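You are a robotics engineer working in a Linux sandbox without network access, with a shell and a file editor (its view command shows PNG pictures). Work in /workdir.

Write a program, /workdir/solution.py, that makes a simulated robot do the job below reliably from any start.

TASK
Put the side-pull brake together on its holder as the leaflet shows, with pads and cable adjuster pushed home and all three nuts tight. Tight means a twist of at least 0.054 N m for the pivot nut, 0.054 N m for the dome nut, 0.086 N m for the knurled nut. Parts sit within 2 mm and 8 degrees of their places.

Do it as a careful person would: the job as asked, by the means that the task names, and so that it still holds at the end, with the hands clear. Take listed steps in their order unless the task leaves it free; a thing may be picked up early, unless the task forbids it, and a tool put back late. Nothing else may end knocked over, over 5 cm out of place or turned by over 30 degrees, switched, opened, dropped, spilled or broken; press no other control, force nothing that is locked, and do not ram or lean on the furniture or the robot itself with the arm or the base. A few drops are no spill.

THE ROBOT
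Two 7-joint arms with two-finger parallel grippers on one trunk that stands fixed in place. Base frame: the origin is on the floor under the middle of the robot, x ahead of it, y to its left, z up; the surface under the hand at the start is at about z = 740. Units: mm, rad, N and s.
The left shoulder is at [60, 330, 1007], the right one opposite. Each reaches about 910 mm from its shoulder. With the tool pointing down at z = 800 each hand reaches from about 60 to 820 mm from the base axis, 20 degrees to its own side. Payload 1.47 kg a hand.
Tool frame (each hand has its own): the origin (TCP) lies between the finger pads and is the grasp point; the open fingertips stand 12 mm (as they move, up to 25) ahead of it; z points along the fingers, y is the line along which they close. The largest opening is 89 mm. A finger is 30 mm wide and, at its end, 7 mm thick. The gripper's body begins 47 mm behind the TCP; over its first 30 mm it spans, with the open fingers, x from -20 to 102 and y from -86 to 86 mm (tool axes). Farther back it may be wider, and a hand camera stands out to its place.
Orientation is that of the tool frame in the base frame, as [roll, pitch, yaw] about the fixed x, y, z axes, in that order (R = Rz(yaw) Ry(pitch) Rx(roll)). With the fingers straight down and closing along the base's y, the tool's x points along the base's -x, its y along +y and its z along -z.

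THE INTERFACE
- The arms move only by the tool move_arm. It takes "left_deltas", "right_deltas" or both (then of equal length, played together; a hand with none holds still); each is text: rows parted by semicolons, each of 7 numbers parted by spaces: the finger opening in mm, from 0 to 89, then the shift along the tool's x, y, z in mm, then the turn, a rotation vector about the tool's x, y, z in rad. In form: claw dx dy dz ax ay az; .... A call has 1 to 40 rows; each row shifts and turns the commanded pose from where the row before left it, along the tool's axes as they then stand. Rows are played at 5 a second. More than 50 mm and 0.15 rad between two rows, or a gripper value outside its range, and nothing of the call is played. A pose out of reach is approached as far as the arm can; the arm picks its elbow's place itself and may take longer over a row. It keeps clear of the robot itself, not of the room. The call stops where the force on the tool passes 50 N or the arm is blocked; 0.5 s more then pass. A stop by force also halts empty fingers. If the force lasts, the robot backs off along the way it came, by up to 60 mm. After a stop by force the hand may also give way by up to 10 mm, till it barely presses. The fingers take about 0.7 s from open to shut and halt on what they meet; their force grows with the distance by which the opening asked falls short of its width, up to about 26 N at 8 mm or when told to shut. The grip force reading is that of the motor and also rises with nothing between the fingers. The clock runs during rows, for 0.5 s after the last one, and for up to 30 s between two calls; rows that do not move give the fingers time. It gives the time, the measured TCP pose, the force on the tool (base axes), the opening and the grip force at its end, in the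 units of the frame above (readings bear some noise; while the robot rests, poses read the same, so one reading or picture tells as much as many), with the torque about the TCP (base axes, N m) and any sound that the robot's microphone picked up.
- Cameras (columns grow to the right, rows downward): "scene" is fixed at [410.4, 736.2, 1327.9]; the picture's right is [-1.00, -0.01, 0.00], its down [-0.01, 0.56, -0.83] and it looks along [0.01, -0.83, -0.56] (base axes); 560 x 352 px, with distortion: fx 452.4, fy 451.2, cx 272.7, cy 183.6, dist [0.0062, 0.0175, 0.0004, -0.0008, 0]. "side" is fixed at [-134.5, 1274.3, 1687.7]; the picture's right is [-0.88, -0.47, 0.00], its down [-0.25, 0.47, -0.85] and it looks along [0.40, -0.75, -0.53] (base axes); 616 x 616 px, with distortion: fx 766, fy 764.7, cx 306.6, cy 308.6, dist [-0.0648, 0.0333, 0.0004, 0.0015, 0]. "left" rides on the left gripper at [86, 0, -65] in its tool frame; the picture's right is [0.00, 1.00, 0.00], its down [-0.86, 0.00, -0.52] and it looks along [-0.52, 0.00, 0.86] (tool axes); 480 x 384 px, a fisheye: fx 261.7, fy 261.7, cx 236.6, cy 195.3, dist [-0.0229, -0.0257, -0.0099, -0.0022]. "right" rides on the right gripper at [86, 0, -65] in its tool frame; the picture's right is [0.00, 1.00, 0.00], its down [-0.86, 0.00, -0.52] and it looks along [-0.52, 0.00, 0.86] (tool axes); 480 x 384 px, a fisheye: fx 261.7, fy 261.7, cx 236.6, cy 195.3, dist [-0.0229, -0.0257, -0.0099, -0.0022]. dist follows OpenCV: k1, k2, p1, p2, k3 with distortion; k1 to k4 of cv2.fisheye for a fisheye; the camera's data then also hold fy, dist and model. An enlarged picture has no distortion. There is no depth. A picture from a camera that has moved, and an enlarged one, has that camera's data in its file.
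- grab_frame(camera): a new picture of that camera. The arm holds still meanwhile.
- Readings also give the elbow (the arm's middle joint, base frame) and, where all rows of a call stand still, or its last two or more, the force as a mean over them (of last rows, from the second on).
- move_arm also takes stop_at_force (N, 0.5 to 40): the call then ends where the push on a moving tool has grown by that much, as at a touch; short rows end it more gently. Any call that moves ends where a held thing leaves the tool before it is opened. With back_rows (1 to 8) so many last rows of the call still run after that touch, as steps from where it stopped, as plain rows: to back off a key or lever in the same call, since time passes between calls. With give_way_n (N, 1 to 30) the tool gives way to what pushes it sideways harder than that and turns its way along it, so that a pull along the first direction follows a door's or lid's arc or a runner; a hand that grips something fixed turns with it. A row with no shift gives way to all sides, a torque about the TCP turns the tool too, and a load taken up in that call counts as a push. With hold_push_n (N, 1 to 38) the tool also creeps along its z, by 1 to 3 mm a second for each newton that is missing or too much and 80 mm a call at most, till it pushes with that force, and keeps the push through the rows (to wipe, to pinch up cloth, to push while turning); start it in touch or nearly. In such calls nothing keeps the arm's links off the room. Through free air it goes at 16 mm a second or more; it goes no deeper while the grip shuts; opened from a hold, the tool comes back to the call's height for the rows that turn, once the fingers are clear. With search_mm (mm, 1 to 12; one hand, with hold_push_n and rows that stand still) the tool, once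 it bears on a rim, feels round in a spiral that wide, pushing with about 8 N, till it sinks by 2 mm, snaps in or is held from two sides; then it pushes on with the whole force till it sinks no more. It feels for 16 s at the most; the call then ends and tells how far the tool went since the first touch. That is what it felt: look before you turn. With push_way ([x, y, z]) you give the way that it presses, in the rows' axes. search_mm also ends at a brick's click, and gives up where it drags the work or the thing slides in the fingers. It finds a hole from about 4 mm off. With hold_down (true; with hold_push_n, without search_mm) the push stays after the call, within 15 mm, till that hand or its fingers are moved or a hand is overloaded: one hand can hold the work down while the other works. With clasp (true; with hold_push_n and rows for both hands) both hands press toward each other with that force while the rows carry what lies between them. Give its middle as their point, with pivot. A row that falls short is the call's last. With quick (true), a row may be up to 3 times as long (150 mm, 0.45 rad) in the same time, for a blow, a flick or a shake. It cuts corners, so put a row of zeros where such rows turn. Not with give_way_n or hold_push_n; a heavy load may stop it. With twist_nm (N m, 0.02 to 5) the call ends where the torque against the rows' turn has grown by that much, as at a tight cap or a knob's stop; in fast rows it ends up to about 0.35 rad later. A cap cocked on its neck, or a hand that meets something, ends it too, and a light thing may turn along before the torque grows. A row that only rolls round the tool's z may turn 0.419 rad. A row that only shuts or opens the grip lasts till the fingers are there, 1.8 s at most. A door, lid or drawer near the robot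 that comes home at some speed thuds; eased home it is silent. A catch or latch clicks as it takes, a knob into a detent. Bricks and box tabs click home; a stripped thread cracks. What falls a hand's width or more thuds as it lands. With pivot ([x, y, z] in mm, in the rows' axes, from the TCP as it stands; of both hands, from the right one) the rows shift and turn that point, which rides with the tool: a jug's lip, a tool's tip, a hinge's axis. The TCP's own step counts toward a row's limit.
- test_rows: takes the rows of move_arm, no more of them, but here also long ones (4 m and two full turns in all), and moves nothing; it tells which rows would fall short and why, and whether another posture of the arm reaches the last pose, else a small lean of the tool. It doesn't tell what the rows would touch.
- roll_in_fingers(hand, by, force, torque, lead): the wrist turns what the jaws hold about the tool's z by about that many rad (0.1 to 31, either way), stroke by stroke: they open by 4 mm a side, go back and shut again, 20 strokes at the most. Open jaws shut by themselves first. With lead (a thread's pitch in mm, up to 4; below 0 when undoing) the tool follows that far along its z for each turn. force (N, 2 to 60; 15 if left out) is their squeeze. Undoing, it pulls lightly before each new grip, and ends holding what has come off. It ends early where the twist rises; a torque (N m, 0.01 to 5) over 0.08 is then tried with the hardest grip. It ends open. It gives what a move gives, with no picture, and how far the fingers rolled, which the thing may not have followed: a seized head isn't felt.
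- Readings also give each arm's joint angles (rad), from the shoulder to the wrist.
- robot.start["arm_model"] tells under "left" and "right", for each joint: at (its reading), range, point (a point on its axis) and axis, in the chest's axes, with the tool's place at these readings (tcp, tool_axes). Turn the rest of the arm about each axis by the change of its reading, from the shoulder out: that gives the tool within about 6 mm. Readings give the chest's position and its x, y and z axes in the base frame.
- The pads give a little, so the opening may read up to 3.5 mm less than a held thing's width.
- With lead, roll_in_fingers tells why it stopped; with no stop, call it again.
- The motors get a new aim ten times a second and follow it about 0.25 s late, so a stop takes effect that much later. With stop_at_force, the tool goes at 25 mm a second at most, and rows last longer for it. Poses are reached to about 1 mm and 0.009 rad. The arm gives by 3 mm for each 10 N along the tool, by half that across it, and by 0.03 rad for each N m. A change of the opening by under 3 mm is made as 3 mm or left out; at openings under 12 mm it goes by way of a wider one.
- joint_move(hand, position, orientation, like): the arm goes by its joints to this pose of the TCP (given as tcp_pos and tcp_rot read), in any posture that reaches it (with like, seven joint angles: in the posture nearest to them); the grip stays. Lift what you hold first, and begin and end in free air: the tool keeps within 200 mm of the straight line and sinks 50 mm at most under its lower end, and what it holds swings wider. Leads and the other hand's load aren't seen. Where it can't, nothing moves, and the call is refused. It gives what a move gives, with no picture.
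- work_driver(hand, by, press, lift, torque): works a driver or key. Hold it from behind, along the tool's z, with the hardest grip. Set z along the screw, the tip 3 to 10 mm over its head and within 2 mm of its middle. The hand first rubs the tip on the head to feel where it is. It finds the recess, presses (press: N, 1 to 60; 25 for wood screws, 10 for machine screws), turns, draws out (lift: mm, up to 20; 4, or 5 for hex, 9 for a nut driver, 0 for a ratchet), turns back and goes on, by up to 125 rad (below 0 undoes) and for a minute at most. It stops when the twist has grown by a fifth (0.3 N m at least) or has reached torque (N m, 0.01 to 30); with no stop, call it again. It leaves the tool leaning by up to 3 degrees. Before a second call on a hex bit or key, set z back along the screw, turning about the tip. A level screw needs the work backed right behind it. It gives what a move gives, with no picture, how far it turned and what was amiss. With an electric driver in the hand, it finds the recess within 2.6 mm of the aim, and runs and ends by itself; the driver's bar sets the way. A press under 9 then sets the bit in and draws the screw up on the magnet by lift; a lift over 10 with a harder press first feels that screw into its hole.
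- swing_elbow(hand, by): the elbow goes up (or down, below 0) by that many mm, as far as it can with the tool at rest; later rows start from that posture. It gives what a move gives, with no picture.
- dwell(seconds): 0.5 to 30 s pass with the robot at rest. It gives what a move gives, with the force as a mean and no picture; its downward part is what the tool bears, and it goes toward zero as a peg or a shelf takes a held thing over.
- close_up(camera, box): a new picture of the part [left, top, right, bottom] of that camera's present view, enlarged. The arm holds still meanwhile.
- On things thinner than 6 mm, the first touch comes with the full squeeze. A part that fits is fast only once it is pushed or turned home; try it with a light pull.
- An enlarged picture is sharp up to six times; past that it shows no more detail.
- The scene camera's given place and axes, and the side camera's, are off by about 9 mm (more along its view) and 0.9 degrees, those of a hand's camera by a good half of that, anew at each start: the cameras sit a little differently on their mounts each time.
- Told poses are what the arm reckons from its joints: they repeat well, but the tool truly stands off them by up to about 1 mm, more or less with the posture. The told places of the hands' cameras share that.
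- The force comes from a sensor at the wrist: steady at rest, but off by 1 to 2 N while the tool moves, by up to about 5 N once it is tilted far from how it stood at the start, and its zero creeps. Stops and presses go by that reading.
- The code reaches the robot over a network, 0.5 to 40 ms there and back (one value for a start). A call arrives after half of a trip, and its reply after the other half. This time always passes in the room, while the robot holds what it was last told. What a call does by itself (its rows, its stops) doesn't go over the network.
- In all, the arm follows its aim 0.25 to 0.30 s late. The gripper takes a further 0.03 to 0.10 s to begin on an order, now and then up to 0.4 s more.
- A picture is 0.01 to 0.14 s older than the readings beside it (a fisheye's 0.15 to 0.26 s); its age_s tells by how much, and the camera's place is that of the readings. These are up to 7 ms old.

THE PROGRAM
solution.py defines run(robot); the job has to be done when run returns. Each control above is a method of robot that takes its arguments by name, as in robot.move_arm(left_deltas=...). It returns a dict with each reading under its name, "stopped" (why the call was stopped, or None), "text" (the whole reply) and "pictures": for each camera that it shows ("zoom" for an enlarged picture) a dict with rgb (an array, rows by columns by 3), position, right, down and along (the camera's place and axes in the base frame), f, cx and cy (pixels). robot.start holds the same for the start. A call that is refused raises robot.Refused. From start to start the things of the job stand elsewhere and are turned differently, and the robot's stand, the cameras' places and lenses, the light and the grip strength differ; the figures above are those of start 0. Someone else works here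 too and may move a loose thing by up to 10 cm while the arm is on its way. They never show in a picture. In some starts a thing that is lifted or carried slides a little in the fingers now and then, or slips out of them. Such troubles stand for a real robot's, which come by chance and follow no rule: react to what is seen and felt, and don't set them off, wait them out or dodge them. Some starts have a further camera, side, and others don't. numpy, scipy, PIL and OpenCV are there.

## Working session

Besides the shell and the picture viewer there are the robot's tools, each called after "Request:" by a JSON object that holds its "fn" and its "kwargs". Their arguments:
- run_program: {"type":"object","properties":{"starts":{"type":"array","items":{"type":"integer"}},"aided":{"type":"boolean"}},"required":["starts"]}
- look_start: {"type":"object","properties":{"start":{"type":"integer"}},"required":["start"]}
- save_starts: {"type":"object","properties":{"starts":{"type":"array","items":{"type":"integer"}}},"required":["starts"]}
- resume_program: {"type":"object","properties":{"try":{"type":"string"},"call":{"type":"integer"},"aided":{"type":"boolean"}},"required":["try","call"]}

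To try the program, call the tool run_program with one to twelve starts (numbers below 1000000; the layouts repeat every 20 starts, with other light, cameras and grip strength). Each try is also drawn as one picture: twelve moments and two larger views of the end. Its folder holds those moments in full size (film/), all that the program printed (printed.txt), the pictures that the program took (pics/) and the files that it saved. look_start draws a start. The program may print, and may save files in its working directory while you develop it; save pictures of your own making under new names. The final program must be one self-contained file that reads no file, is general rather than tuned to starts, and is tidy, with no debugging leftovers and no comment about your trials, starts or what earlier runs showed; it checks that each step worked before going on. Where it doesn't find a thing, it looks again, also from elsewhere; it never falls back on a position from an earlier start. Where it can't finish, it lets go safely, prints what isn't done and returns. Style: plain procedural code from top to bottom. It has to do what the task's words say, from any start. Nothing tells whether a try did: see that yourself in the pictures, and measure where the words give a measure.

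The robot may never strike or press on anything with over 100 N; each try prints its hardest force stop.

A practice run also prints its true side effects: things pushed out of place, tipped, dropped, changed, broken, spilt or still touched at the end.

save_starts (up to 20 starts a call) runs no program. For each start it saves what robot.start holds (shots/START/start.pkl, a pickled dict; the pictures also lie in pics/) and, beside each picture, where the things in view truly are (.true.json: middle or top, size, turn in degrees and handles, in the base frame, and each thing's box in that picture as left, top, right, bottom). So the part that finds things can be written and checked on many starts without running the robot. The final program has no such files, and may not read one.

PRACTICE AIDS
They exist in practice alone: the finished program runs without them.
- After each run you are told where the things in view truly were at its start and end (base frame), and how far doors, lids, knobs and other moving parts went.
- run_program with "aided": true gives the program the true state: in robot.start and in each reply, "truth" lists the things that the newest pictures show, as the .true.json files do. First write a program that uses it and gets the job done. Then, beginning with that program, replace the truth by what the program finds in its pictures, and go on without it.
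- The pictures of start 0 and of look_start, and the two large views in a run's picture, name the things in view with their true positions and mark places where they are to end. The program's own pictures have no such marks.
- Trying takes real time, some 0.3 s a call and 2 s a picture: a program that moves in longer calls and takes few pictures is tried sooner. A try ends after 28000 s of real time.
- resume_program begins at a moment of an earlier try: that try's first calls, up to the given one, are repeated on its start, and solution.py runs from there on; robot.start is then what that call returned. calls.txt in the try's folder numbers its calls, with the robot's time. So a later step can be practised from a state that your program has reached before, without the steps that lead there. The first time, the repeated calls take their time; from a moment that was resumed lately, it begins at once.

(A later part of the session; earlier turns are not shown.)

```bash
cd /workdir; cat src/g_plan.py src/h_work.py
```

```text
# ---------------------------------------------------------------- choosing grips

MAP_CORNER, MAP_SIZE = np.array([-340, -440]), (880, 640)

# Where a part may be gripped: the point between the pads, the heading of the fingers' flat side (degrees), the
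# part's width there, how far the fingertips reach past the point, and a cost.
GRIPS = {
    "spacer": [((0, 0, 4), a, 18, 2.5, 0) for a in range(0, 180, 15)],
    "knurled": [((0, 0, 4), a, 16, 1.8, 0) for a in range(0, 180, 15)],
    "nut": [((0, 0, 2.5), a, 10, 1.6, 0) for a in (0, 60, 120)],
    "dome": [((0, 0, 2.5), a, 10, 1.6, 0) for a in (0, 60, 120)],
    "spring": [((1.4, 0, 3), 90, 18.8, 3, 0)],
    "red": [((0, 0, 3), 76, 17.9, 3.8, 0), ((0.8, 29, 3), 93, 13.1, 3.8, 2),
            ((-7.6, -15.5, 3), 64, 17.3, 3.8, 1), ((-13.5, -23.3, 3), 44, 16.9, 3.8, 1.5),
            ((-18.5, -26.7, 3), 33, 17.5, 3.8, 2.5)],
    "silver": [((-13.8, 23.2, 3), 137, 17, 3.8, 0), ((-18.5, 26.7, 3), 147, 17.5, 3.8, 1),
               ((25.5, 33, 3), 70, 13.6, 3.8, 1)],
    "pad": [((0, 0, 38), 90, 13, 4, 0)],
    "adjuster": [((17.2, 0, 0), 0, 13, 2.5, 0)],
}
for kind, across in (("brass", 16.6), ("nylon", 16.8), ("steel", 14.8)):
    GRIPS[kind] = [((0, 0, 1), a, across, depth, cost) for a in range(0, 180, 15) for depth, cost in ((3.3, 0), (1, 3))]

# Where a part may be gripped from any slant, to be moved or turned over: the point, the heading and the width.
HANDLES = {kind: [GRIPS[kind][0][:3]] for kind in ROUND + ("spring",)}
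HANDLES["nut"] = HANDLES["dome"] = [((0, 0, 2.5), a, 11.6 if a % 60 else 10) for a in range(0, 180, 30)]
HANDLES["pad"] = [((0, 0, 32), 90, 13), ((2, 0, 32), 0, 11.5)]
HANDLES["adjuster"] = [((6.5, 0, 0), 0, 13)]
HANDLES["red"] = [((0, 0, 3), 76, 17.9), ((SHOE_X, -21.8, 14), 0, 8.5), ((SHOE_X, -21.8, -9), 0, 8.5),
                  ((SHOE_X, -26.1, 3), 0, 17)]
HANDLES["silver"] = [((30, 56.5, 2.8), 90, 12), ((SHOE_X, 21.8, -9), 0, 8.5), ((SHOE_X, 26.1, 3), 0, 17)]
RESTS = {"red": swing((-0.28, -0.03, 0.96), Z), "silver": swing((-0.33, 0.22, 0.92), Z)}


def relief(without):
    """Height maps of the site without one part: widened a little, and widened by a comfortable margin."""
    cells = np.mgrid[:MAP_SIZE[0], :MAP_SIZE[1]][::-1].transpose(1, 2, 0) + MAP_CORNER
    heights = floor_at(cells).astype(np.float32)
    shape = placed(world.holder.pose, HOLDER["shape"][1:]) + RACK["shape"]
    for part in world.parts:
        if part is not without and part.pose is not None:
            shape = shape + placed(part.pose, part.model["shape"])
    bands = [loft[k:k + 2].reshape(-1, 3) for loft in shape for k in range(len(loft) - 1)]
    tops = np.full(MAP_SIZE, -99, np.float32)
    for band in sorted(bands, key=lambda b: b[:, 2].max()):
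        cv2.fillConvexPoly(tops, cv2.convexHull(np.round(band[:, :2] - MAP_CORNER).astype(np.int32)), band[:, 2].max())
    heights = np.maximum(heights, tops)
    return [np.maximum(cv2.dilate(heights, cv2.getStructuringElement(cv2.MORPH_ELLIPSE, (n, n))),
                       leaflet_at(cells, margin)) for n, margin in ((3, 2), (9, 12))]


def overlap(heights, points):
    """How far points would have to rise to be clear of a height map."""
    cell = np.clip(np.round(points[:, 1::-1] - MAP_CORNER[::-1]).astype(int), 0, np.array(MAP_SIZE) - 1)
    return float((heights[cell[:, 0], cell[:, 1]] - points[:, 2]).max())


def crowding(maps, points):
    """The cost of how near the hand comes to other things."""
    tight, roomy = overlap(maps[0], points), overlap(maps[1], points)
    return 30 * max(tight - 0.3, 0) + 1.5 * max(tight + 1, 0) + 0.6 * min(max(roomy - max(tight, 0), 0), 8)


def lean_of(T):
    """How many degrees a tool frame is from pointing straight down."""
    return 180 - np.degrees(tilt(T))


def awkwardness(hand, T):
    """The cost of a tool frame's lean and of its yaw."""
    lean, yaw = lean_of(T), hand.side * yaw_of(hand, T)
    return (lean / 25) ** 2 + 100 * max(lean - 66, 0) + 3 * max(0.2 - yaw, 0) + 2 * max(yaw - 3.3, 0)


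def flipped(kind, T):
    middle = MODELS[kind]["middle"]
    return T @ shift(*middle) @ turn(X, np.pi) @ shift(*-middle)


def righted(kind, T):
    """The most upright of the poses that look the same as T."""
    if kind == "adjuster":
        up = T[2, :3]
        return T @ turn(X, np.arctan2(-up[1], up[2]))
    if T[2, 2] < 0 and kind not in ARMS + ("dome",):
        T = flipped(kind, T)
    if kind in ROUND and tilt(T) > 0.02:
        T = T @ turn(Z, heading(T[2, :2]))
    return T


def twins(kind, T):
    """Poses that look the same as T and give other slanted grips."""
    if kind in ROUND and tilt(T) < 0.1:
        return [T @ turn(Z, a) for a in np.arange(4) * np.pi / 4]
    return [T, flipped(kind, T)] if tilt(T) > 0.6 and kind not in ARMS + ("dome", "adjuster") else [T]


def grip_frame(point, yaw, gap, depth, pitch=0.0, aside=0.0):
    return (shift(*point) @ turn(Z, np.radians(yaw)) @ turn(Y, np.radians(pitch)) @ DOWN
            @ shift(aside, 0, depth - tip(gap)))


def fitting_grips(kind):
    """Grips (tool frame in the part's frame, width, cost) with which a part can be fitted."""
    variants = [(0, 0, 0)]
    if kind in ARMS:
        variants += [(pitch, 0, 3) for pitch in (-7, 7)]
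    elif kind in WASHERS + ("spacer", "pad"):
        variants += [(0, aside, 1.5 + abs(aside) / 6) for aside in (-11, -6, 6, 11)]
    grips = [(grip_frame(point, yaw + half, gap, depth, pitch, aside), gap, cost + extra)
             for point, yaw, gap, depth, cost in GRIPS[kind] for half in (0, 180) for pitch, aside, extra in variants]
    # A hole that lies far beyond the fingers, and to one side, is hidden from the camera.
    return [(G, gap, cost + 4 * (inv(G)[0, 3] < -20 and abs(inv(G)[1, 3]) > 9)) for G, gap, cost in grips]


def handling_grips(kind):
    """Grips with which a part can be moved, and in which only the pads touch it."""
    grips, depths = [], (4, 6) if kind in ARMS else (1, 3) if kind in WASHERS else (2, 4)
    for point, yaw, gap in HANDLES[kind]:
        middles, halves = hand_boxes(gap + 1.5)
        for half, pitch, depth, aside in product((0, 180), range(-165, 181, 15), depths, (-12.5, -8, 0, 8, 12.5)):
            G = grip_frame(point, yaw + half, gap, depth, pitch, aside)
            if not (np.abs(apply(inv(G), MODELS[kind]["points"])[:, None] - middles) < halves).all(2).any():
                grips.append((G, gap, abs(aside) / 12 + 2 * (depth == depths[0])))
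    return grips


def takeable(hand, pose, grips, maps):
    """The grips that reach a part at this pose, each with its cost and its opening, cheapest first."""
    found = []
    for G, gap, cost in grips:
        T = pose @ G
        cost += awkwardness(hand, T)
        if cost < 40 and abs(T[2, 1]) < 0.6:
            extra, opening = min((extra + crowding(maps, apply(T, hand_points(opening))), opening)
                                 for opening, extra in ((round(gap + 8), 0), (round(gap + 4), 2.5)))
            found.append((cost + extra, G, gap, opening))
    return sorted((f for f in found if f[0] < 40), key=lambda f: f[0])


def seat_turns(part):
    """The poses on its seat that are all right for a part."""
    if part.kind in ROUND + NUTS:
        return [seat_of(part) @ turn(Z, a) for a in np.arange(24) * np.pi / 12]
    return [seat_of(part)]


def fitting_plans(hand, part, maps):
    """Ways for a hand to take a part and fit it."""
    plans, best_yaw = [], 3.1 if part.kind in NUTS and hand.side > 0 else 1.6
    for cost, G, gap, opening in takeable(hand, part.pose, fitting_grips(part.kind), maps)[:60]:
        points = apply(G, hand_points(gap + 6))
        options = []
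        for S in seat_turns(part):
            lift = max(overlap(maps[0], apply(S, points)) + 0.5, 0) if part.kind in WASHERS else 0
            S = raised(S, min(lift, 3.5))
            yaw = hand.side * yaw_of(hand, S @ G)
            options.append((crowding(maps, apply(S, points)) + awkwardness(hand, S @ G) + abs(yaw - best_yaw), S))
        extra, S = min(options, key=lambda o: o[0])
        plans.append(SimpleNamespace(hand=hand, cost=cost + extra, pose=part.pose, grip=G, gap=gap, opening=opening,
                                     goal=S, fits=True))
    return plans


def free_spot(maps, near, radius):
    """The nearest place on the bare board with room around it."""
    bare = (np.abs(maps[0]) < 0.01).astype(np.uint8)
    room = cv2.distanceTransform(bare, cv2.DIST_L2, 3)
    cells = np.argwhere(room >= min(radius, room.max()))[:, ::-1] + MAP_CORNER
    return np.r_[cells[np.linalg.norm(cells - near[:2], axis=1).argmin()], 0]


def grounded(part, pose):
    """The same turn of a part, with its middle over the origin and its lowest point at height 0."""
    return shift(*-np.r_[centre(part.model, pose)[:2], apply(pose, part.model["points"])[:, 2].min()]) @ pose


def moving_plans(hand, part, maps, grips, stands, drop):
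    """Ways for a hand to take a part and let it go on a free spot, or at most drop mm over it.

    stands(pose, grip) lists how the part may be turned then, each with a cost.
    """
    ways, plans = [], []
    for pose in twins(part.kind, part.pose):
        for cost, G, gap, opening in takeable(hand, pose, grips, maps):
            for U, extra in stands(pose, G):
                U = grounded(part, U)
                lift = max(1 - apply(U @ G, hand_points(gap + 8))[:, 2].min(), 0)
                extra += lift / 2 + 50 * max(lift - drop, 0)
                ways.append(SimpleNamespace(hand=hand, cost=cost + extra, pose=pose, grip=G, gap=gap, opening=opening,
                                            goal=raised(U, lift), fits=False))
    spot = free_spot(maps, centre(part.model, part.pose), part.model["radius"] + 22)
    for way in sorted(ways, key=lambda w: w.cost + (lean_of(w.goal @ w.grip) / 25) ** 2)[:40]:
        for angle in np.arange(12) * np.pi / 6:
            goal = shift(*spot) @ turn(Z, angle) @ way.goal
            T = goal @ way.grip
            outward = T[:2, 2] @ unit((1, -0.5 * hand.side))
            cost = way.cost + awkwardness(hand, T) + crowding(maps, apply(T, hand_points(way.gap + 8))) - 2 * outward
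            plans.append(SimpleNamespace(**dict(vars(way), cost=cost, goal=goal)))
    return plans


def turning_plans(hand, part, maps):
    """Ways to set a part down upright, or so nearly that it tips the right way."""
    leans, drop = {"pad": ((0,), 0.5), "dome": ((0, 15, 30), 6)}.get(part.kind, ((0, 20, 40), 14))
    rest = RESTS.get(part.kind, np.eye(4))

    def stands(_, G):
        toward_upright = rotvec(swing((rest @ G)[:3, 2], -Z)) / max(lean_of(rest @ G), 1)
        return [(turn(toward_upright, lean) @ rest, lean / 12) for lean in leans
                if 0 <= lean_of(rest @ G) - lean < 66]

    grips = [grip for grip in handling_grips(part.kind) if lean_of(rest @ grip[0]) < 66 + leans[-1]]
    return moving_plans(hand, part, maps, grips, stands, drop)


def shifting_plans(hand, part, maps):
    """Ways to set a part down as it lies where there is more room, its top or its shoe toward the robot."""
    plans = moving_plans(hand, part, maps, handling_grips(part.kind), lambda pose, _: [(pose, 0)], 4)
    for plan in plans:
        plan.cost += 4 + 4 * (-plan.goal[0, 0] if part.kind in ARMS else plan.goal[0, 2])
    return plans


def alike(hand, T, others):
    """How many of the pairs (hand, tool frame) are close to this one."""
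    return sum(h is hand and np.linalg.norm(rotvec(inv(F) @ T)) < 0.3 and np.linalg.norm((F - T)[:3, 3]) < 30
               for h, F in others)


def choose(part, planner, limit):
    """The cheapest plan that is in a hand's reach, or None; grips that have been tried count against a plan."""
    maps = relief(part)
    plans = []
    for hand in world.hands:
        across = max(-hand.side * apply(hand.site, centre(part.model, part.pose))[1], 0)
        for plan in planner(hand, part, maps):
            if plan.cost < limit:
                plan.cost += (across / 40 + 0.5 * (hand is not world.busy)
                              + 3 * alike(hand, hand.site @ plan.pose @ plan.grip, part.tried))
                plans.append(plan)
    failed = []
    for plan in sorted(plans, key=lambda p: p.cost):
        hand = plan.hand
        start, end = hand.site @ plan.pose @ plan.grip, hand.site @ plan.goal @ plan.grip
        if alike(hand, start, failed) or alike(hand, end, failed):
            continue
        take_turn(hand)
        there = route(hand, hand.aim, start @ shift(z=-HOVER)) + [start]
        if not reachable(hand, there):
            failed.append((hand, start))
        elif not reachable(hand, there + route(hand, start, end)):
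            failed.append((hand, end))
        else:
            part.tried.append((hand, start))
            note("PLAN", planner.__name__, part.name, hand.name, round(plan.cost, 1), plan.opening, plan.grip[:3, 3].round(1), "yaws", round(yaw_of(hand, start), 2), round(yaw_of(hand, end), 2), "leans", np.degrees(np.arccos(-np.clip([start[2, 2], end[2, 2]], -1, 1))).round(), "z", plan.goal[2, 3].round(1), "unreachable", len(failed))
            return plan
    note("no plan", planner.__name__, len(plans), len(failed))
    return None


# ---------------------------------------------------------------- taking and setting down

def approach(hand, goal, step, limit):
    """Goes straight to goal in short rows; returns whether something was touched on the way."""
    frames = path(hand, [goal], step, 0.02)
    stopped = play(hand, frames, stop_at_force=limit) if frames else None
    if stopped and "as much as was asked" not in stopped:
        raise Trouble(stopped)
    play(hand, [hand.aim] * 2)
    return bool(stopped)


def check_grip(plan, part):
    """Makes sure, after giving the fingers time, that they stand as far apart as the part is wide."""
    least = min(plan.gap - 3.5, 8) if part.kind in ARMS else plan.gap - 3.5
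    for _ in range(2):
        if least < width(plan.hand) < plan.gap + 3:
            return
        set_fingers(plan.hand, 0)
    raise Trouble(f"the {part.name} is not in the fingers")


def grasp(plan, part):
    """Closes the fingers on a part after a last look at it from just above."""
    hand, model, pose = plan.hand, part.model, plan.pose
    travel(hand, hand.site @ pose @ plan.grip @ shift(z=-HOVER), plan.opening)
    part.pose, part.last = None, centre(model, pose)
    view = look(hand, apply(hand.site, part.last), model["radius"] + 12)
    spread = (2, 2, 1, 0.02, 0.02, 0.03) if part.kind in ARMS else (2, 2, 1e-3, 1e-5, 1e-5, 0.04)
    if not on_its_way(part, pose):
        pose, score = judge(hand, part, pose, [view], spread, (22, 15, 10, 6, 4, 3))
        note("hover", part.name, round(score, 2), (centre(model, pose) - part.last).round(1), view["n"])
        if score < 0.38:
            raise Trouble(f"the {part.name} is not where it was")
    goal = hand.site @ pose @ plan.grip
    flat = part.kind in WASHERS and abs(apply(pose @ plan.grip, (0, 0, tip(plan.gap)))[2] - floor_at(part.last)) < 0.6
< truncated lines 301-314 >
...n.grip @ shift(miss[0, 3], 0, miss[2, 3])), pose


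def lift(plan, part):
    hand, zero = plan.hand, force(plan.hand)
    move(hand, raised(hand.aim, 5), step=2.5)
    if (force(hand) - zero)[2] < -8:
        hand.held = None
        raise Trouble(f"the {part.name} does not come loose")
    move(hand, raised(hand.aim, 30), step=10)
    check_grip(plan, part)


def let_go(hand):
    hand.held = None
    set_fingers(hand, width(hand) + 6)
    move(hand, hand.aim @ shift(z=-12), step=4)
    move(hand, hand.aim @ shift(z=-33), step=17)


def put_down(hand, part, pose):
    """Sets the held part down at a pose on the site, by touch."""
    goal = hand.site @ pose @ inv(hand.held)
    travel(hand, raised(goal, 14))
    touched = approach(hand, raised(goal, -1.5), 1.2, 3)
    note("put down", touched, (tool(hand) - goal)[:3, 3].round(1), force(hand))
    part.last = centre(part.model, pose)
    let_go(hand)


def take(part):
    """Grips a part so that it can be fitted; one that lies on its side or is hemmed in is first set down anew."""
    choices = [(fitting_plans, 40), (turning_plans, 40), (shifting_plans, 40)]
    for attempt in range(4):
        if part.pose is None:
            locate(part)
        if on_its_way(part, part.pose):
            planners = choices[:1]
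        else:
            planners = choices if attempt else [(fitting_plans, 14), (turning_plans, 20), (shifting_plans, 15)] + choices
        if not (plan := next(filter(None, (choose(part, *planner) for planner in planners)), None)):
            part.pose, part.last = None, centre(part.model, part.pose)
            break
        grasp(plan, part)
        if plan.fits:
            return plan
        lift(plan, part)
        put_down(plan.hand, part, plan.goal)
    raise Trouble(f"the {part.name} cannot be gripped as it lies")


# ---------------------------------------------------------------- fitting

def carry_along(thing, pose):
    """Notes a new pose for a thing and for all that is fitted to it."""
    for part in world.parts:
        if part.fitted and part.carrier is thing:
            carry_along(part, pose @ inv(thing.pose) @ part.pose)
    thing.pose = pose


def sight_held(hand, part, view):
    """Measures how a part sits in the fingers, and searches more widely if it has slid."""
    pivot = Z * (tip(width(hand)) - 3)

    def held(q):
        return shift(*pivot) @ nudge(q) @ shift(*-pivot) @ hand.held

    def attempt(start, spread):
        return fit(lambda q: [(view, part.model, inv(hand.mount) @ held(q), own_fingers(hand, view))], start, spread,
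                   (16, 11, 7, 5, 3, 3), 4)

    # Only the arms are held so far from their middle that they can swivel.
    arm = part.kind in ARMS
    spread = (1.5, 1, 1.5, 0.05, 0.05, 0.04) if arm else (1.5, 1, 1e-3, 0.01, 0.01 if part.kind in NUTS else 0.05, 0.04)
    q, quality = attempt(np.zeros(6), spread)
    note("held", part.name, q[:3].round(2), np.degrees(q[3:]).round(1), round(quality, 2), view["n"])
    if quality < (0.56 if arm else 0.5):
        starts = [(x, 0, 0) for x in (-8, -5, -2.5, 2.5, 5, 8)]
        if arm:
            starts = [*product((-8, -4, 4, 8), [0], (0, -0.2, 0.2)), *product([0], (0, 4), np.linspace(-0.45, 0.45, 7))]
            spread = (2, 1, 2, 0.05, 0.12, 0.05)
        tries = [attempt((x, 0, z, 0, pitch, 0), spread) for x, z, pitch in starts]
        q, quality = max(tries + [(q, quality + 0.08)], key=lambda t: t[1])
        note("  wider", q[:3].round(2), np.degrees(q[3:]).round(1), round(quality, 2))
    hand.held = held(q)


def sight_holder(hand, view, hiding=()):
    """Measures where the holder stands and how the arms are swung; returns the site's frame as the view has it."""
    things = [world.holder] + [p for p in world.parts if p.fitted]
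    arms = [p for p in things if p.kind in ARMS]
    C, H, hiding = site_in(hand, view), world.holder.pose, own_fingers(hand, view) + list(hiding)

    def swung(p, r):
        """The change of a thing's pose, in the holder's frame."""
        for k, arm in enumerate(arms):
            if p is arm or p.carrier is arm:
                return shift(*r[6 + 3 * k:8 + 3 * k]) @ turn(Z, r[8 + 3 * k])
        return np.eye(4)

    def sights(r):
        frames = [C @ H @ nudge(r) @ swung(p, r) @ inv(H) @ p.pose for p in things]
        return [(view, p.model, T, hiding + [(o.model, U) for o, U in zip(things, frames) if o is not p])
                for p, T in zip(things, frames)]

    spread = np.r_[2, 2, 0.4, 0.002, 0.002, 0.01, [0.2, 0.2, 0.015] * len(arms)]
    r, quality = fit(sights, 0 * spread, spread, (18, 12, 8, 5, 3, 3))
    if quality < 0.3:
        note("holder lost", round(quality, 2), view["n"])
        raise Trouble("the holder is not where it was")
    for arm in arms:
        carry_along(arm, H @ swung(arm, r) @ inv(H) @ arm.pose)
    carry_along(world.holder, H @ shift(*r[:2]) @ turn(Z, r[5]))
    note("holder", r[:3].round(2), round(quality, 2), "at", world.holder.pose[:2, 3].round(1), np.degrees(heading(world.holder.pose[:, 0])).round(1), "arms", [(np.degrees(heading((inv(world.holder.pose) @ a.pose)[:, 0])).round(1), (inv(world.holder.pose) @ a.pose)[:2, 3].round(1)) for a in arms])
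    return hand.site @ H @ nudge(r) @ inv(world.holder.pose)


def advance(hand, way, goal, step, limit):
    """Goes along way as far as goal or till something is felt; returns what is left."""
    approach(hand, shift(*way * (way @ (goal - hand.aim)[:3, 3])) @ hand.aim, step, limit)
    note("advance", round(way @ (goal - tool(hand))[:3, 3], 2), force(hand))
    return way @ (goal - tool(hand))[:3, 3]


def feel_on(hand, way, goal, zero):
    """Feels round for the pin or the slot and pushes on along way once it is found; returns what is left to goal."""
    play(hand, [hand.aim], hold_push_n=3 if hand.cargo.kind in ARMS else 5, search_mm=3,
         push_way=(way @ hand.aim[:3, :3]).round(3).tolist())
    hand.aim = shift(*(zero - force(hand)) / STIFFNESS) @ tool(hand)
    note("feel", round(way @ (goal - tool(hand))[:3, 3], 2), (force(hand) - zero).round(1), snd())
    return way @ (goal - tool(hand))[:3, 3]


def slide_home(hand, way, seated, zero):
    """Slides a part that has entered on to its seat; returns what is left."""
    left = way @ (seated - tool(hand))[:3, 3]
    if left > 5:
        advance(hand, way, shift(*-way * 3) @ seated, 2, 6)
    if left > 0.5 and (left := advance(hand, way, seated, 0.8, 3)) > 2.5:
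        left = feel_on(hand, way, seated, zero)
    return left


def has_swivelled(hand, part):
    """Whether a held part has turned in the fingers since it was last measured."""
    before = hand.held
    sight_held(hand, part, look(hand, (tool(hand) @ before)[:3, 3], 70))
    return np.linalg.norm(rotvec(inv(before) @ hand.held)) > 0.12


def guide_in(plan, part):
    """Brings a held part onto its seat, or a nut onto the start of its thread.

    Returns the tool's frame once the part is seated, and the force reading in free air.
    """
    hand, back = plan.hand, part.back
    rest, site = inv(part.carrier.pose) @ plan.goal, hand.site
    outside = part.travel - back @ (rest - part.seat)[:3, 3]
    depth = min(FREE_ENTRY.get(part.kind, 6.5), outside)

    def tool_at(out):
        return site @ part.carrier.pose @ shift(*back * (outside + out)) @ rest @ inv(hand.held)

    travel(hand, raised(tool_at(9), 2))
    for _ in range(3):
        check_grip(plan, part)
        mouth = (tool_at(0) @ hand.held)[:3, 3]
        view = look(hand, mouth + Z * (6 if part.kind == "pad" else -6), 70 if part.kind in ARMS else 45)
        sight_held(hand, part, view)
        if lean_of(tool_at(0)) > 15:
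            raise Trouble(f"the {part.name} has turned in the fingers")
        site = sight_holder(hand, view, [(part.model, inv(hand.mount) @ hand.held)])
        way = -(site @ part.carrier.pose)[:3, :3] @ back
        move(hand, aim_off(part) @ tool_at(3.5), step=5)
        zero, goal, seated, above = force(hand), tool_at(-depth - 0.5), tool_at(-outside), tool_at(8)
        note("above", (inv(tool_at(0)) @ tool(hand))[:3, 3].round(2))
        left, slipped = advance(hand, way, goal, 0.8, 3), False
        if left > 2 or part.kind == "dome":
            left = feel_on(hand, way, goal, zero)
            slipped = part.kind in ARMS and has_swivelled(hand, part)
        note("entry", (inv(tool_at(0)) @ tool(hand))[:3, 3].round(2), force(hand))
        if left < 2 and not slipped and (left > -2 if part.kind in NUTS else slide_home(hand, way, seated, zero) < 5):
            return seated, zero
        advance(hand, -way, above, 2, 8)
    raise Trouble(f"the {part.name} does not go in")


def press_down(hand, newtons, zero):
    """Pushes down with a force while evening out side forces, and eases off again."""
    trail = [hand.aim]
    for _ in range(14):
        push = force(hand) - zero
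        if push[2] >= newtons:
            break
        deeper = min((newtons + 1.5 - push[2]) / STIFFNESS[2], 4 if push[2] > 2 else 2)
        play(hand, [shift(*0.7 * push[:2] / STIFFNESS[:2], -deeper) @ hand.aim] * 2)
        note("  press", (force(hand) - zero).round(1), (inv(hand.site) @ tool(hand))[:3, 3].round(1), snd())
        trail.append(hand.aim)
    play(hand, trail[-1:] * 2 + trail[::-1] + trail[:1])


def push_pad(hand, top):
    """Pushes a pad home with the shut fingertips; top is the middle of its upper end."""
    goal = stance(top + Z * tip(0), yaw_of(hand, hand.aim))
    hand.opening = 0.0
    move(hand, raised(goal, 9))
    zero = force(hand)
    approach(hand, raised(goal, -4), 1, 3)
    note("top", (tool(hand) - goal)[:3, 3].round(1))
    if (tool(hand) - goal)[2, 3] > -2.5:
        press_down(hand, 30, zero)
    move(hand, raised(hand.aim, 12), step=6)
    hand.opening = 30.0
    move(hand, raised(hand.aim, 28))


def pinch(hand, grips, openings):
    """Lowers the open fingers in the handiest of some tool frames, and takes them through openings there."""
    goal = min(grips, key=lambda T: awkwardness(hand, T))
    travel(hand, raised(goal, 16), openings[0])
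    if not approach(hand, goal, 1.5, 3):
        for opening in (*openings[1:], openings[0]):
            set_fingers(hand, opening)
            note("  pinch", opening, width(hand), (inv(goal) @ tool(hand))[:3, 3].round(1), force(hand))
    move(hand, raised(hand.aim, 30), step=10)


# ---------------------------------------------------------------- turning nuts

def twist(hand):
    return read(hand, "moment")[2]


def wrist_range(hand):
    """The least and the greatest yaw to which the hand can turn where it stands."""
    here, now = hand.aim[:3, 3], yaw_of(hand, hand.aim)
    low, high = (next((yaw for yaw in np.linspace(far, now, 7) if reachable(hand, [stance(here, yaw + spare)])), now)
                 for far, spare in zip(sorted((0.1 * hand.side, 4.6 * hand.side)), (-0.2, 0.15)))
    note("range", round(low, 1), round(high, 1))
    if high - low < 1.4:
        raise Trouble("the wrist has no room to turn")
    return low, high


def past_adjuster(hand, low, high):
    """The widest part of a range of yaws in which the adjuster's shank stays between the fingers' corners."""
    middles = heading((hand.site @ world.holder.pose)[:, 0]) + np.pi * np.arange(-2, 3)
    return max(((max(low, m - 0.6), min(high, m + 0.6)) for m in middles), key=lambda s: round(s[1] - s[0], 1))


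def stroke(hand, start, axis, yaw_end, drop, step, limit):
    """Turns the gripped nut clockwise about a point of its axis, following its thread by at most drop mm.

    Returns whether the turn was cut short.
    """
    span = yaw_of(hand, start) - yaw_end
    angles = [0, *np.arange(0.14, span - 0.02, step), span] if span > 0.02 else [0]
    frames = [shift(*axis - Z * min(a / (2 * np.pi), drop)) @ turn(Z, -a) @ shift(*-axis) @ start for a in angles]
    return bool(play(hand, frames, twist_nm=limit))


def wrench(hand, yaw_end, enough, rest):
    """Turns on in small steps till two readings of the twist are enough or it dies away; returns the lesser."""
    at, yaw, twists = hand.aim[:3, 3], yaw_of(hand, hand.aim), [0, twist(hand) - rest]
    while len(twists) < (16 if max(twists) > 0.04 else 7) and sorted(twists)[-2] < enough:
        if twists[-1] < enough:
            yaw -= 0.05
        if yaw < yaw_end:
            break
        play(hand, [stance(at, yaw)] * 2)
        twists.append(twist(hand) - rest)
    note("  wrench", np.round(twists[1:], 2), round(enough, 3), width(hand))
    return sorted(twists)[-2]


def screw_down(plan, part, seated, zero):
    """Turns a nut that sits on its thread, stroke by stroke, till it is tight.

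    The round knurled nut slips in the fingers once it is snug; from then on it is worked in slow strokes only.
    """
    hand, wanted, knurled = plan.hand, TIGHT[part.kind], part.kind == "knurled"
    loose, period, margin = (plan.gap + 4, 0.05, 0.02) if knurled else (plan.gap + 6, np.pi / 3, 0.06)
    start, axis = hand.aim, np.r_[(seated @ hand.held)[:2, 3], hand.aim[2, 3]]
    whole, rests, turned, snug = wrist_range(hand), [twist(hand)], 0.0, False
    hand.held, part.last = None, centre(part.model, seat_of(part))

    def above():
        return max(axis[2] - seated[2, 3] + 0.2, 0)

    def yaws():
        return past_adjuster(hand, *whole) if knurled and above() < 4.8 else whole

    while turned < 2 * np.pi * (part.travel + 2):
        low, rest = yaws()[0], np.median(rests[-5:])
        pace = (0.4, 0.12) if knurled else (0.4, 0.1) if above() > 1.8 else (0.14, 0.06)
        cut_short = stroke(hand, start, axis, yaw_of(hand, start) if snug else low, above(), *pace)
        note("stroke", cut_short, round(turned, 1), round(above(), 1), (force(hand) - zero).round(1), round(twist(hand) - rest, 2), width(hand), snd() and snd()[0][:70])
        if snug or cut_short or twist(hand) - rest > 0.04:
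            most = wrench(hand, low - 0.11, 2 * wanted if knurled else wanted + margin, rest)
            if most >= wanted + margin and snug == knurled:
                note("TIGHT", part.name, round(most, 2), "turns", round((turned + yaw_of(hand, start) - yaw_of(hand, hand.aim)) / 6.283, 2), round(above(), 1))
                return
            if most > wanted and snug == knurled:
                margin *= 0.7
            snug = knurled and most > 0.04
        yaw = yaw_of(hand, hand.aim)
        made = max(yaw_of(hand, start) - yaw, 0)
        turned += max(made, 0.5)
        axis[2] -= min(made / (2 * np.pi), above())
        back = np.floor((yaws()[1] - yaw) / period) * period
        frames = [stance(axis, yaw + s * back) for s in (*np.linspace(0, 1, int(abs(back) / 0.38) + 2)[1:], 1, 1, 1)]
        play(hand, [hand.aim] + frames, [loose] * len(frames) + [0])
        check_grip(plan, part)
        rests.append(twist(hand))
        axis[:2] += 0.5 * ((force(hand) - zero) / STIFFNESS)[:2]
        start = stance(axis, yaw + back)
    raise Trouble(f"the {part.name} does not come tight")
```

```bash
cd /workdir; cat src/i_job.py; cat src/e_look.py
```

```text
# ---------------------------------------------------------------- the job

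def list_parts():
    """The parts in the leaflet's order: what carries each, its seat there, and how far it travels onto it."""
    parts = {"holder": world.holder}
    stack = PLATE_TOP + np.cumsum([0, 8, 6, 2, 6, 2, 6, 2, 5])
    for name, kind, carrier, seat, travel in (
            ("pivot spacer", "spacer", "holder", shift(z=stack[0]), BOLT_TOP - stack[0]),
            ("return spring", "spring", "holder", shift(z=stack[1]), BOLT_TOP - stack[1]),
            ("first brass washer", "brass", "holder", shift(z=stack[2]), BOLT_TOP - stack[2]),
            ("red arm", "red", "holder", shift(z=stack[3]) @ turn(Z, 0.012), BOLT_TOP - stack[3]),
            ("nylon washer", "nylon", "holder", shift(z=stack[4]), BOLT_TOP - stack[4]),
            ("silver arm", "silver", "holder", shift(z=stack[5]) @ turn(Z, -0.012), BOLT_TOP - stack[5]),
            ("second brass washer", "brass", "holder", shift(z=stack[6]), BOLT_TOP - stack[6]),
            ("pivot nut", "nut", "holder", shift(z=stack[7]), BOLT_TOP - stack[7]),
            ("dome nut", "dome", "holder", shift(z=stack[8]), BOLT_TOP - stack[8]),
            ("red arm's pad", "pad", "red arm", shift(SHOE_X, 6.6 - SHOE_BACK, -14) @ turn(Z, -np.pi / 2), 32),
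            ("silver arm's pad", "pad", "silver arm", shift(SHOE_X, SHOE_BACK - 6.6, -22) @ turn(Z, np.pi / 2), 32),
            ("cable adjuster", "adjuster", "silver arm", shift(*BARREL[:3, 3]), 17.8),
            ("cable washer", "steel", "red arm", shift(*STUD, 6), STUD_TOP - 6),
            ("knurled nut", "knurled", "red arm", shift(*STUD, 8), STUD_TOP - 8)):
        home = shift(*PEGS[name], PEG_TOP) if name in PEGS else CRADLE if kind == "adjuster" else None
        parts[name] = SimpleNamespace(name=name, kind=kind, model=MODELS[kind], carrier=parts[carrier], seat=seat,
                                      back=X if kind == "adjuster" else Z, travel=travel, home=home, pose=home,
                                      last=None, tried=[], fitted=False)
    return list(parts.values())[1:]


def is_seated(part):
    if part.pose is None:
        return False
    aside, out = off_seat(part, part.pose[:3, 3])
    askew = np.linalg.norm(rotvec(inv(seat_of(part)) @ part.pose)) if part.kind in KEYED else 0
    return aside < 2.5 and -2.6 < out < (2.6 if part.kind in WASHERS else 1.5) and askew < 0.1


def aim_off(part):
    return np.eye(4)


def fit_part(part):
    """Takes a part, brings it to its seat, makes it fast there and looks whether it sits right."""
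    plan = take(part)
    hand, entered = plan.hand, on_its_way(part, plan.pose)
    if entered:
        way, zero = -(hand.site @ part.carrier.pose)[:3, :3] @ part.back, force(hand)
        seated = shift(*way * off_seat(part, plan.pose[:3, 3])[1]) @ hand.aim
        if part.kind in KEYED or part.kind not in NUTS and slide_home(hand, way, seated, zero) > 5:
            entered = advance(hand, -way, shift(*-way * (part.travel + 2)) @ seated, 2, 8) > 5
    if not entered:
        lift(plan, part)
        seated, zero = guide_in(plan, part)
    if part.kind in NUTS:
        screw_down(plan, part, seated, zero)
    part.last, held = centre(part.model, seat_of(part)), hand.held
    let_go(hand)
    if part.kind == "pad":
        push_pad(hand, apply(seated @ held, 2 * part.model["middle"]))
    elif part.kind == "adjuster":
        # Head and barrel are squeezed together, beside the shank, so that the loose holder takes no push.
        arm = look_over(hand)[0] @ part.carrier.pose
        pinch(hand, [arm @ grip_frame((36.5, 75.9, 2.8), yaw, 25, 4) for yaw in (90, 270)], (38, 0, 0))
    view = look(hand, apply(hand.site, part.last), part.model["radius"] + 20)
    score, part.pose = sight_fitted(hand, part, view, [0])
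    if score < 0.55 or not is_seated(part):
        look_over(hand)
        part.pose = look_at_seat(hand, part)
    if not is_seated(part):
        raise Trouble(f"the {part.name} is not on its seat")


def add_part(part):
    """Sees to it that a part is fitted; one that only rests on its pin may have got there already."""
    if part.pose is None:
        locate(part)
    if part.kind in NUTS + PUSHED or not is_seated(part):
        fit_part(part)
    seat = seat_of(part)
    part.pose, part.fitted = seat @ turn(Z, heading((inv(seat) @ part.pose)[:, 0])), True
    note("DONE", part.name)


def look_over(hand):
    """Measures the holder and the arms from above, and finds the holder anew if it has been moved.

    Returns the site's frame as the view has it, and the view.
    """
    for yaws in ((1.6, 0.8, 0), (0, 2.4, 3.1)):
        if view := go_look(hand, centre(HOLDER, world.holder.pose), 75, 200, yaws, 0.2):
            try:
                return sight_holder(hand, view), view
            except Trouble:
                found = inv(hand.site) @ find_site(hand)[0]
                carry_along(world.holder, shift(*found[:2, 3]) @ turn(Z, heading(found[:, 0])))
    raise Trouble("the holder was not found")


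def finish():
    """Sees to it that the adjuster is still home and that the arms are swung in by the rim block."""
    arms = [p for p in world.parts if p.kind in ARMS]
    adjuster = next(p for p in world.parts if p.kind == "adjuster")
    for attempt in range(5):
        hand = world.busy
        site, view = look_over(hand)
        score, pose = sight_fitted(hand, adjuster, view, (0, 2, 4, 7))
        swings = [side * apply(inv(world.holder.pose) @ arm.pose, (SHOE_X, 0, 0))[1] for side, arm in zip((-1, 1), arms)]
        note("brake", np.round(swings, 2))
        if score < 0.42 or off_seat(adjuster, pose[:3, 3])[1] > 1.1:
            adjuster.pose, adjuster.fitted = pose if score > 0.42 else None, False
            insist(add_part, adjuster)
        elif max(swings) > 0.9 + 0.15 * attempt:
            holder = site @ world.holder.pose
            pinch(hand, [holder @ grip_frame((SHOE_X, 0, 58), yaw, 47, 3) for yaw in (0, 180)], (60, 54, 49, 44))
        else:
            return
    raise Trouble("the adjuster or the arms do not stay in their places")


def get_clear():
    """After trouble: puts back what the hand still holds, unless it is caught, and takes the hand out of the way."""
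    hand = world.busy
    if hand.held is not None:
        part, pose = hand.cargo, inv(hand.site) @ tool(hand) @ hand.held
        part.pose, part.last = None, centre(part.model, pose)
        if width(hand) > 4 and not on_its_way(part, pose):
            spot = free_spot(relief(part), part.last, part.model["radius"] + 22)
            put_down(hand, part, shift(*spot) @ grounded(part, pose) if on_its_way(part, hand.source) else hand.source)
    if hand.opening == 0:
        let_go(hand)
    elif hand.aim[2, 3] < 860:
        move(hand, hand.aim @ shift(z=-HOVER), step=10)


def insist(step, *subjects, tries=5):
    """Does a step; after trouble, gets clear and tries it again."""
    for left in reversed(range(tries)):
        try:
            return step(*subjects)
        except Trouble as trouble:
            note("TROUBLE", trouble)
            for _ in range(3):
                try:
                    get_clear()
                    if step is add_part:
                        look_over(world.busy)
                    break
                except Trouble as again:
                    note("TROUBLE while getting clear", again)
            if not left:
                raise


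def assemble():
    views = []
    for hand in world.hands:
        if read(hand, "joint angles")[6] > 0:
            insist(unwind, hand, tries=2)
    for hand in world.hands:
        insist(calibrate, hand, tries=3)
        views += insist(survey, hand)
    find_leaflet(views)
    insist(search, views, world.parts)
    for part in world.parts:
        insist(add_part, part)
    insist(finish, tries=2)


def run(robot):
    world.robot, world.reply = robot, robot.start
    world.holder = SimpleNamespace(name="holder", kind="holder", model=HOLDER, carrier=None, pose=np.eye(4), fitted=True)
    world.parts = list_parts()
    world.hands = [new_hand("right"), new_hand("left")]
    world.busy = world.hands[1]
    try:
        assemble()
    except Trouble as trouble:
        print(f"Not finished: {trouble}. Not fitted:", ", ".join(p.name for p in world.parts if not p.fitted) or "none")
    try:
        insist(park, world.busy, tries=3)
    except Trouble as trouble:
        print(f"The hand is not clear of the work: {trouble}.")


# ---------------------------------------------------------------- looking

def camera(hand):
    return tool(hand) @ hand.mount


def picture(hand, window):
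    """An enlarged picture of a window of the hand's camera; also brings the tool's reading in line with it."""
    shot = world.robot.close_up(camera=hand.name, box=[float(v) for v in window])["pictures"]["zoom"]
    u, _, v = np.linalg.svd(np.c_[shot["right"], shot["down"], shot["along"]])
    view = {key: shot[key] for key in ("rgb", "f", "cx", "cy")}
    view.update(told=frame(shot["position"], u @ v), opening=width(hand))
    view["cam"] = view["told"] @ hand.lens
    view["tool"] = view["cam"] @ inv(hand.mount)
    before, told = tool(hand), told_tool(hand)
    hand.bias = frame(view["tool"][:3, 3] - told[:3, 3], view["tool"][:3, :3] @ told[:3, :3].T)
    hand.aim = tool(hand) @ inv(before) @ hand.aim
    return view


def look(hand, point, half):
    """An enlarged picture of about half mm to each side of a point."""
    lens = hand.fisheye
    at = apply(inv(camera(hand)), point)
    angle = np.arctan2(np.hypot(at[0], at[1]), at[2])
    radius = lens["f"] * angle * (1 + lens["dist"][0] * angle ** 2 + lens["dist"][1] * angle ** 4)
    rows, columns = lens["rgb"].shape[:2]
    reach = float(np.clip(lens["f"] * half / np.linalg.norm(at), 36, rows / 2 - 20))
    u, v = np.clip(unit(at[:2]) * radius + (lens["cx"], lens["cy"]), reach, (columns - reach, rows - reach))
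    return picture(hand, (u - reach, v - reach, u + reach, v + reach))


def own_fingers(hand, view):
    """The hand's fingers as covers for outline."""
    if "fingers" not in view:
        view["fingers"] = [finger_model(view["opening"]), knuckle_model(view["opening"])]
        for model in view["fingers"]:
            model["slack"] = -0.5
    return [(model, inv(hand.mount)) for model in view["fingers"]]


def vantage(hand, point, yaw, distance, lean=0.0, above=0.25):
    """The tool frame from which the camera sees point at this distance, a little clear of the fingers."""
    T = turn(Z, yaw) @ turn(Y, lean) @ DOWN
    return shift(*point - apply(T @ hand.mount, distance * unit((0, -above, 1)))) @ T


def go_look(hand, point, half, distance=220.0, yaws=(0, 0.8, 1.6, 2.4, 3.1), above=0.25):
    """Takes the open hand to the first vantage in reach and looks at a point of the site; None if there is none."""
    take_turn(hand)
    point = apply(hand.site, point)
    for lean in (0.0, -0.25):
        for yaw in yaws:
            goal = vantage(hand, point, hand.side * yaw, distance, lean, above)
            if clear_of_leaflet(hand, goal) and reachable(hand, route(hand, hand.aim, goal)):
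                travel(hand, goal, 89.0)
                return look(hand, point, half)
    return None


def chroma(rgb):
    """Lightness, red over green and green over blue, as logarithms."""
    c = np.log(cv2.GaussianBlur(rgb.astype(np.float32), (0, 0), 1.0) + 12)
    return np.stack([c.mean(2), c[..., 0] - c[..., 1], c[..., 1] - c[..., 2]], -1)


def spot_holder(view, top):
    """The middle and the heading of the blue plate in a wide view, or None."""
    warmth, best = chroma(view["rgb"])[..., 1:].sum(2), None
    for level in np.arange(-0.7, 0.25, 0.1):
        blue = cv2.morphologyEx((warmth < level).astype(np.uint8), cv2.MORPH_OPEN, np.ones((3, 3)))
        for contour in cv2.findContours(blue, cv2.RETR_EXTERNAL, cv2.CHAIN_APPROX_NONE)[0]:
            points = on_level(view, contour[:, 0], top)[:, :2].astype(np.float32)
            middle, size, angle = cv2.minAreaRect(points)
            filled = cv2.contourArea(points) / max(np.prod(size), 1)
            misfit = abs(min(size) - 126) + abs(max(size) - 138) + 100 * (1 - filled)
            if misfit < 65 and (best is None or misfit < best[0]):
                best = misfit, np.array(middle), np.radians(angle + (90 if size[0] > size[1] else 0))
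    return best and best[1:]


def find_site(hand):
    """Roughly where the holder stands, looked for from above."""
    board_top = 740 + BOARD_THICK
    for x, y in ((400, 60), (320, 160), (480, 160), (400, -80)):
        move(hand, stance((x, hand.side * y, 1020), 0))
        seen = spot_holder(picture(hand, (60, 5, 415, 360)), board_top + PLATE_TOP)
        if seen is None:
            continue
        view = look(hand, (*seen[0], board_top + PLATE_TOP), 105)
        tries = []
        for angle in seen[1] + np.arange(4) * np.pi / 2:
            S = shift(*seen[0], board_top) @ turn(Z, angle) @ shift(14, -6)
            q, quality = fit(lambda q: [(view, HOLDER, inv(view["cam"]) @ S @ nudge(q), own_fingers(hand, view))],
                             np.zeros(6), (8, 8, 8, 0.01, 0.01, 0.05), (40, 30, 20, 14, 9, 6, 4, 3))
            tries.append((quality, S @ shift(*q[:3]) @ turn(Z, q[5])))
        quality, S = max(tries, key=lambda t: t[0])
        if quality > 0.55:
            return S, view
    raise Trouble("the holder was not found")


def calibrate(hand):
    """Finds how the camera really sits on the hand, from the holder seen all round and from the fingers."""
    take_turn(hand)
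    S, first = find_site(hand)
    middle = apply(S, (-14, 6, 25))
    holder_views, finger_views = [first], []
    for yaw, distance, opening in ((0, 210, 89), (1.5, 260, 60), (3.0, 210, 30)):
        goal = vantage(hand, middle, hand.side * yaw, distance)
        if reachable(hand, [goal]):
            hand.opening = opening
            move(hand, goal)
            holder_views.append(look(hand, middle, 90))
            finger_views.append(look(hand, apply(tool(hand), (0, 0, tip(opening))), 18 + opening / 2))
    if len(finger_views) < 2:
        raise Trouble("the holder could not be seen from all round")
    fingers = [(finger_model(v["opening"]), knuckle_model(v["opening"])) for v in finger_views]

    # The parameters: the camera's error (6), the site's (4), the fingers' (3) and that of each posture (3 each).
    def holder_sights(q):
        site = S @ shift(*q[6:9]) @ turn(Z, q[9])
        return [(v, HOLDER, inv(shift(*error) @ v["told"] @ nudge(q[:6])) @ site, own_fingers(hand, v))
                for v, error in zip(holder_views, q[13:].reshape(-1, 3))]

    def finger_sights(q):
        T = inv(shift(*q[10:13]) @ LENS @ nudge(q[:6]))
        return [(v, f, T, [(k, T)]) for v, (f, k) in zip(finger_views, fingers)]

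    spread = np.r_[8, 8, 8, 0.01, 0.01, 0.01, 10, 10, 10, 0.02, 1.5, 0.5, 1.5, np.full(3 * len(holder_views), 0.3)]
    q, _ = fit(holder_sights, 0 * spread, spread, (60, 45, 30, 20, 14, 9, 6), 8)
    # Turning about the upright leaves the camera's height on the hand open; only the fingers show it.
    higher = np.zeros(len(q))
    higher[:3], higher[8] = -LENS[2, :3], 1
    tries = [fit(lambda h: finger_sights(q + h * higher), [start], [4], (14, 9, 6), 8) for start in range(-32, 33, 4)]
    q = q + max(tries, key=lambda t: t[1])[0] * higher
    hand.mount = LENS @ nudge(q[:6])
    q, quality = fit(lambda q: holder_sights(q) + finger_sights(q), q, spread, (16, 11, 7, 5, 3, 3), 6)
    quality = min(quality, fit(finger_sights, q, 1e-3 * spread, (3,))[1])
    note("calibrated", hand.name, len(holder_views), (q[:13] * np.r_[1, 1, 1, 1e3, 1e3, 1e3, 1, 1, 1, 1e3, 1, 1, 1]).round(1), round(quality, 2), (S @ shift(*q[6:9]))[:3, 3].round(2))
    if quality < 0.35:
        raise Trouble("the camera could not be calibrated")
    hand.lens, hand.mount = nudge(q[:6]), shift(*q[10:13]) @ LENS @ nudge(q[:6])
    hand.site = S @ shift(*q[6:9]) @ turn(Z, q[9])
    grid = np.mgrid[-170:91:10, -230:231:10, 0:1].reshape(3, -1).T
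    grid = apply(hand.site, grid[np.abs(grid[:, :2] - (-14, 6)).max(1) > 85])
    samples = []
    for view in holder_views + [look(hand, middle, 130)]:
        uv = pixels(dict(view, cam=view["told"] @ hand.lens), grid).astype(int)
        uv = uv[((uv >= 0) & (uv < view["rgb"].shape[1::-1])).all(1)]
        samples.append(chroma(view["rgb"])[uv[:, 1], uv[:, 0]])
    hand.board = np.median(np.concatenate(samples), 0)
```

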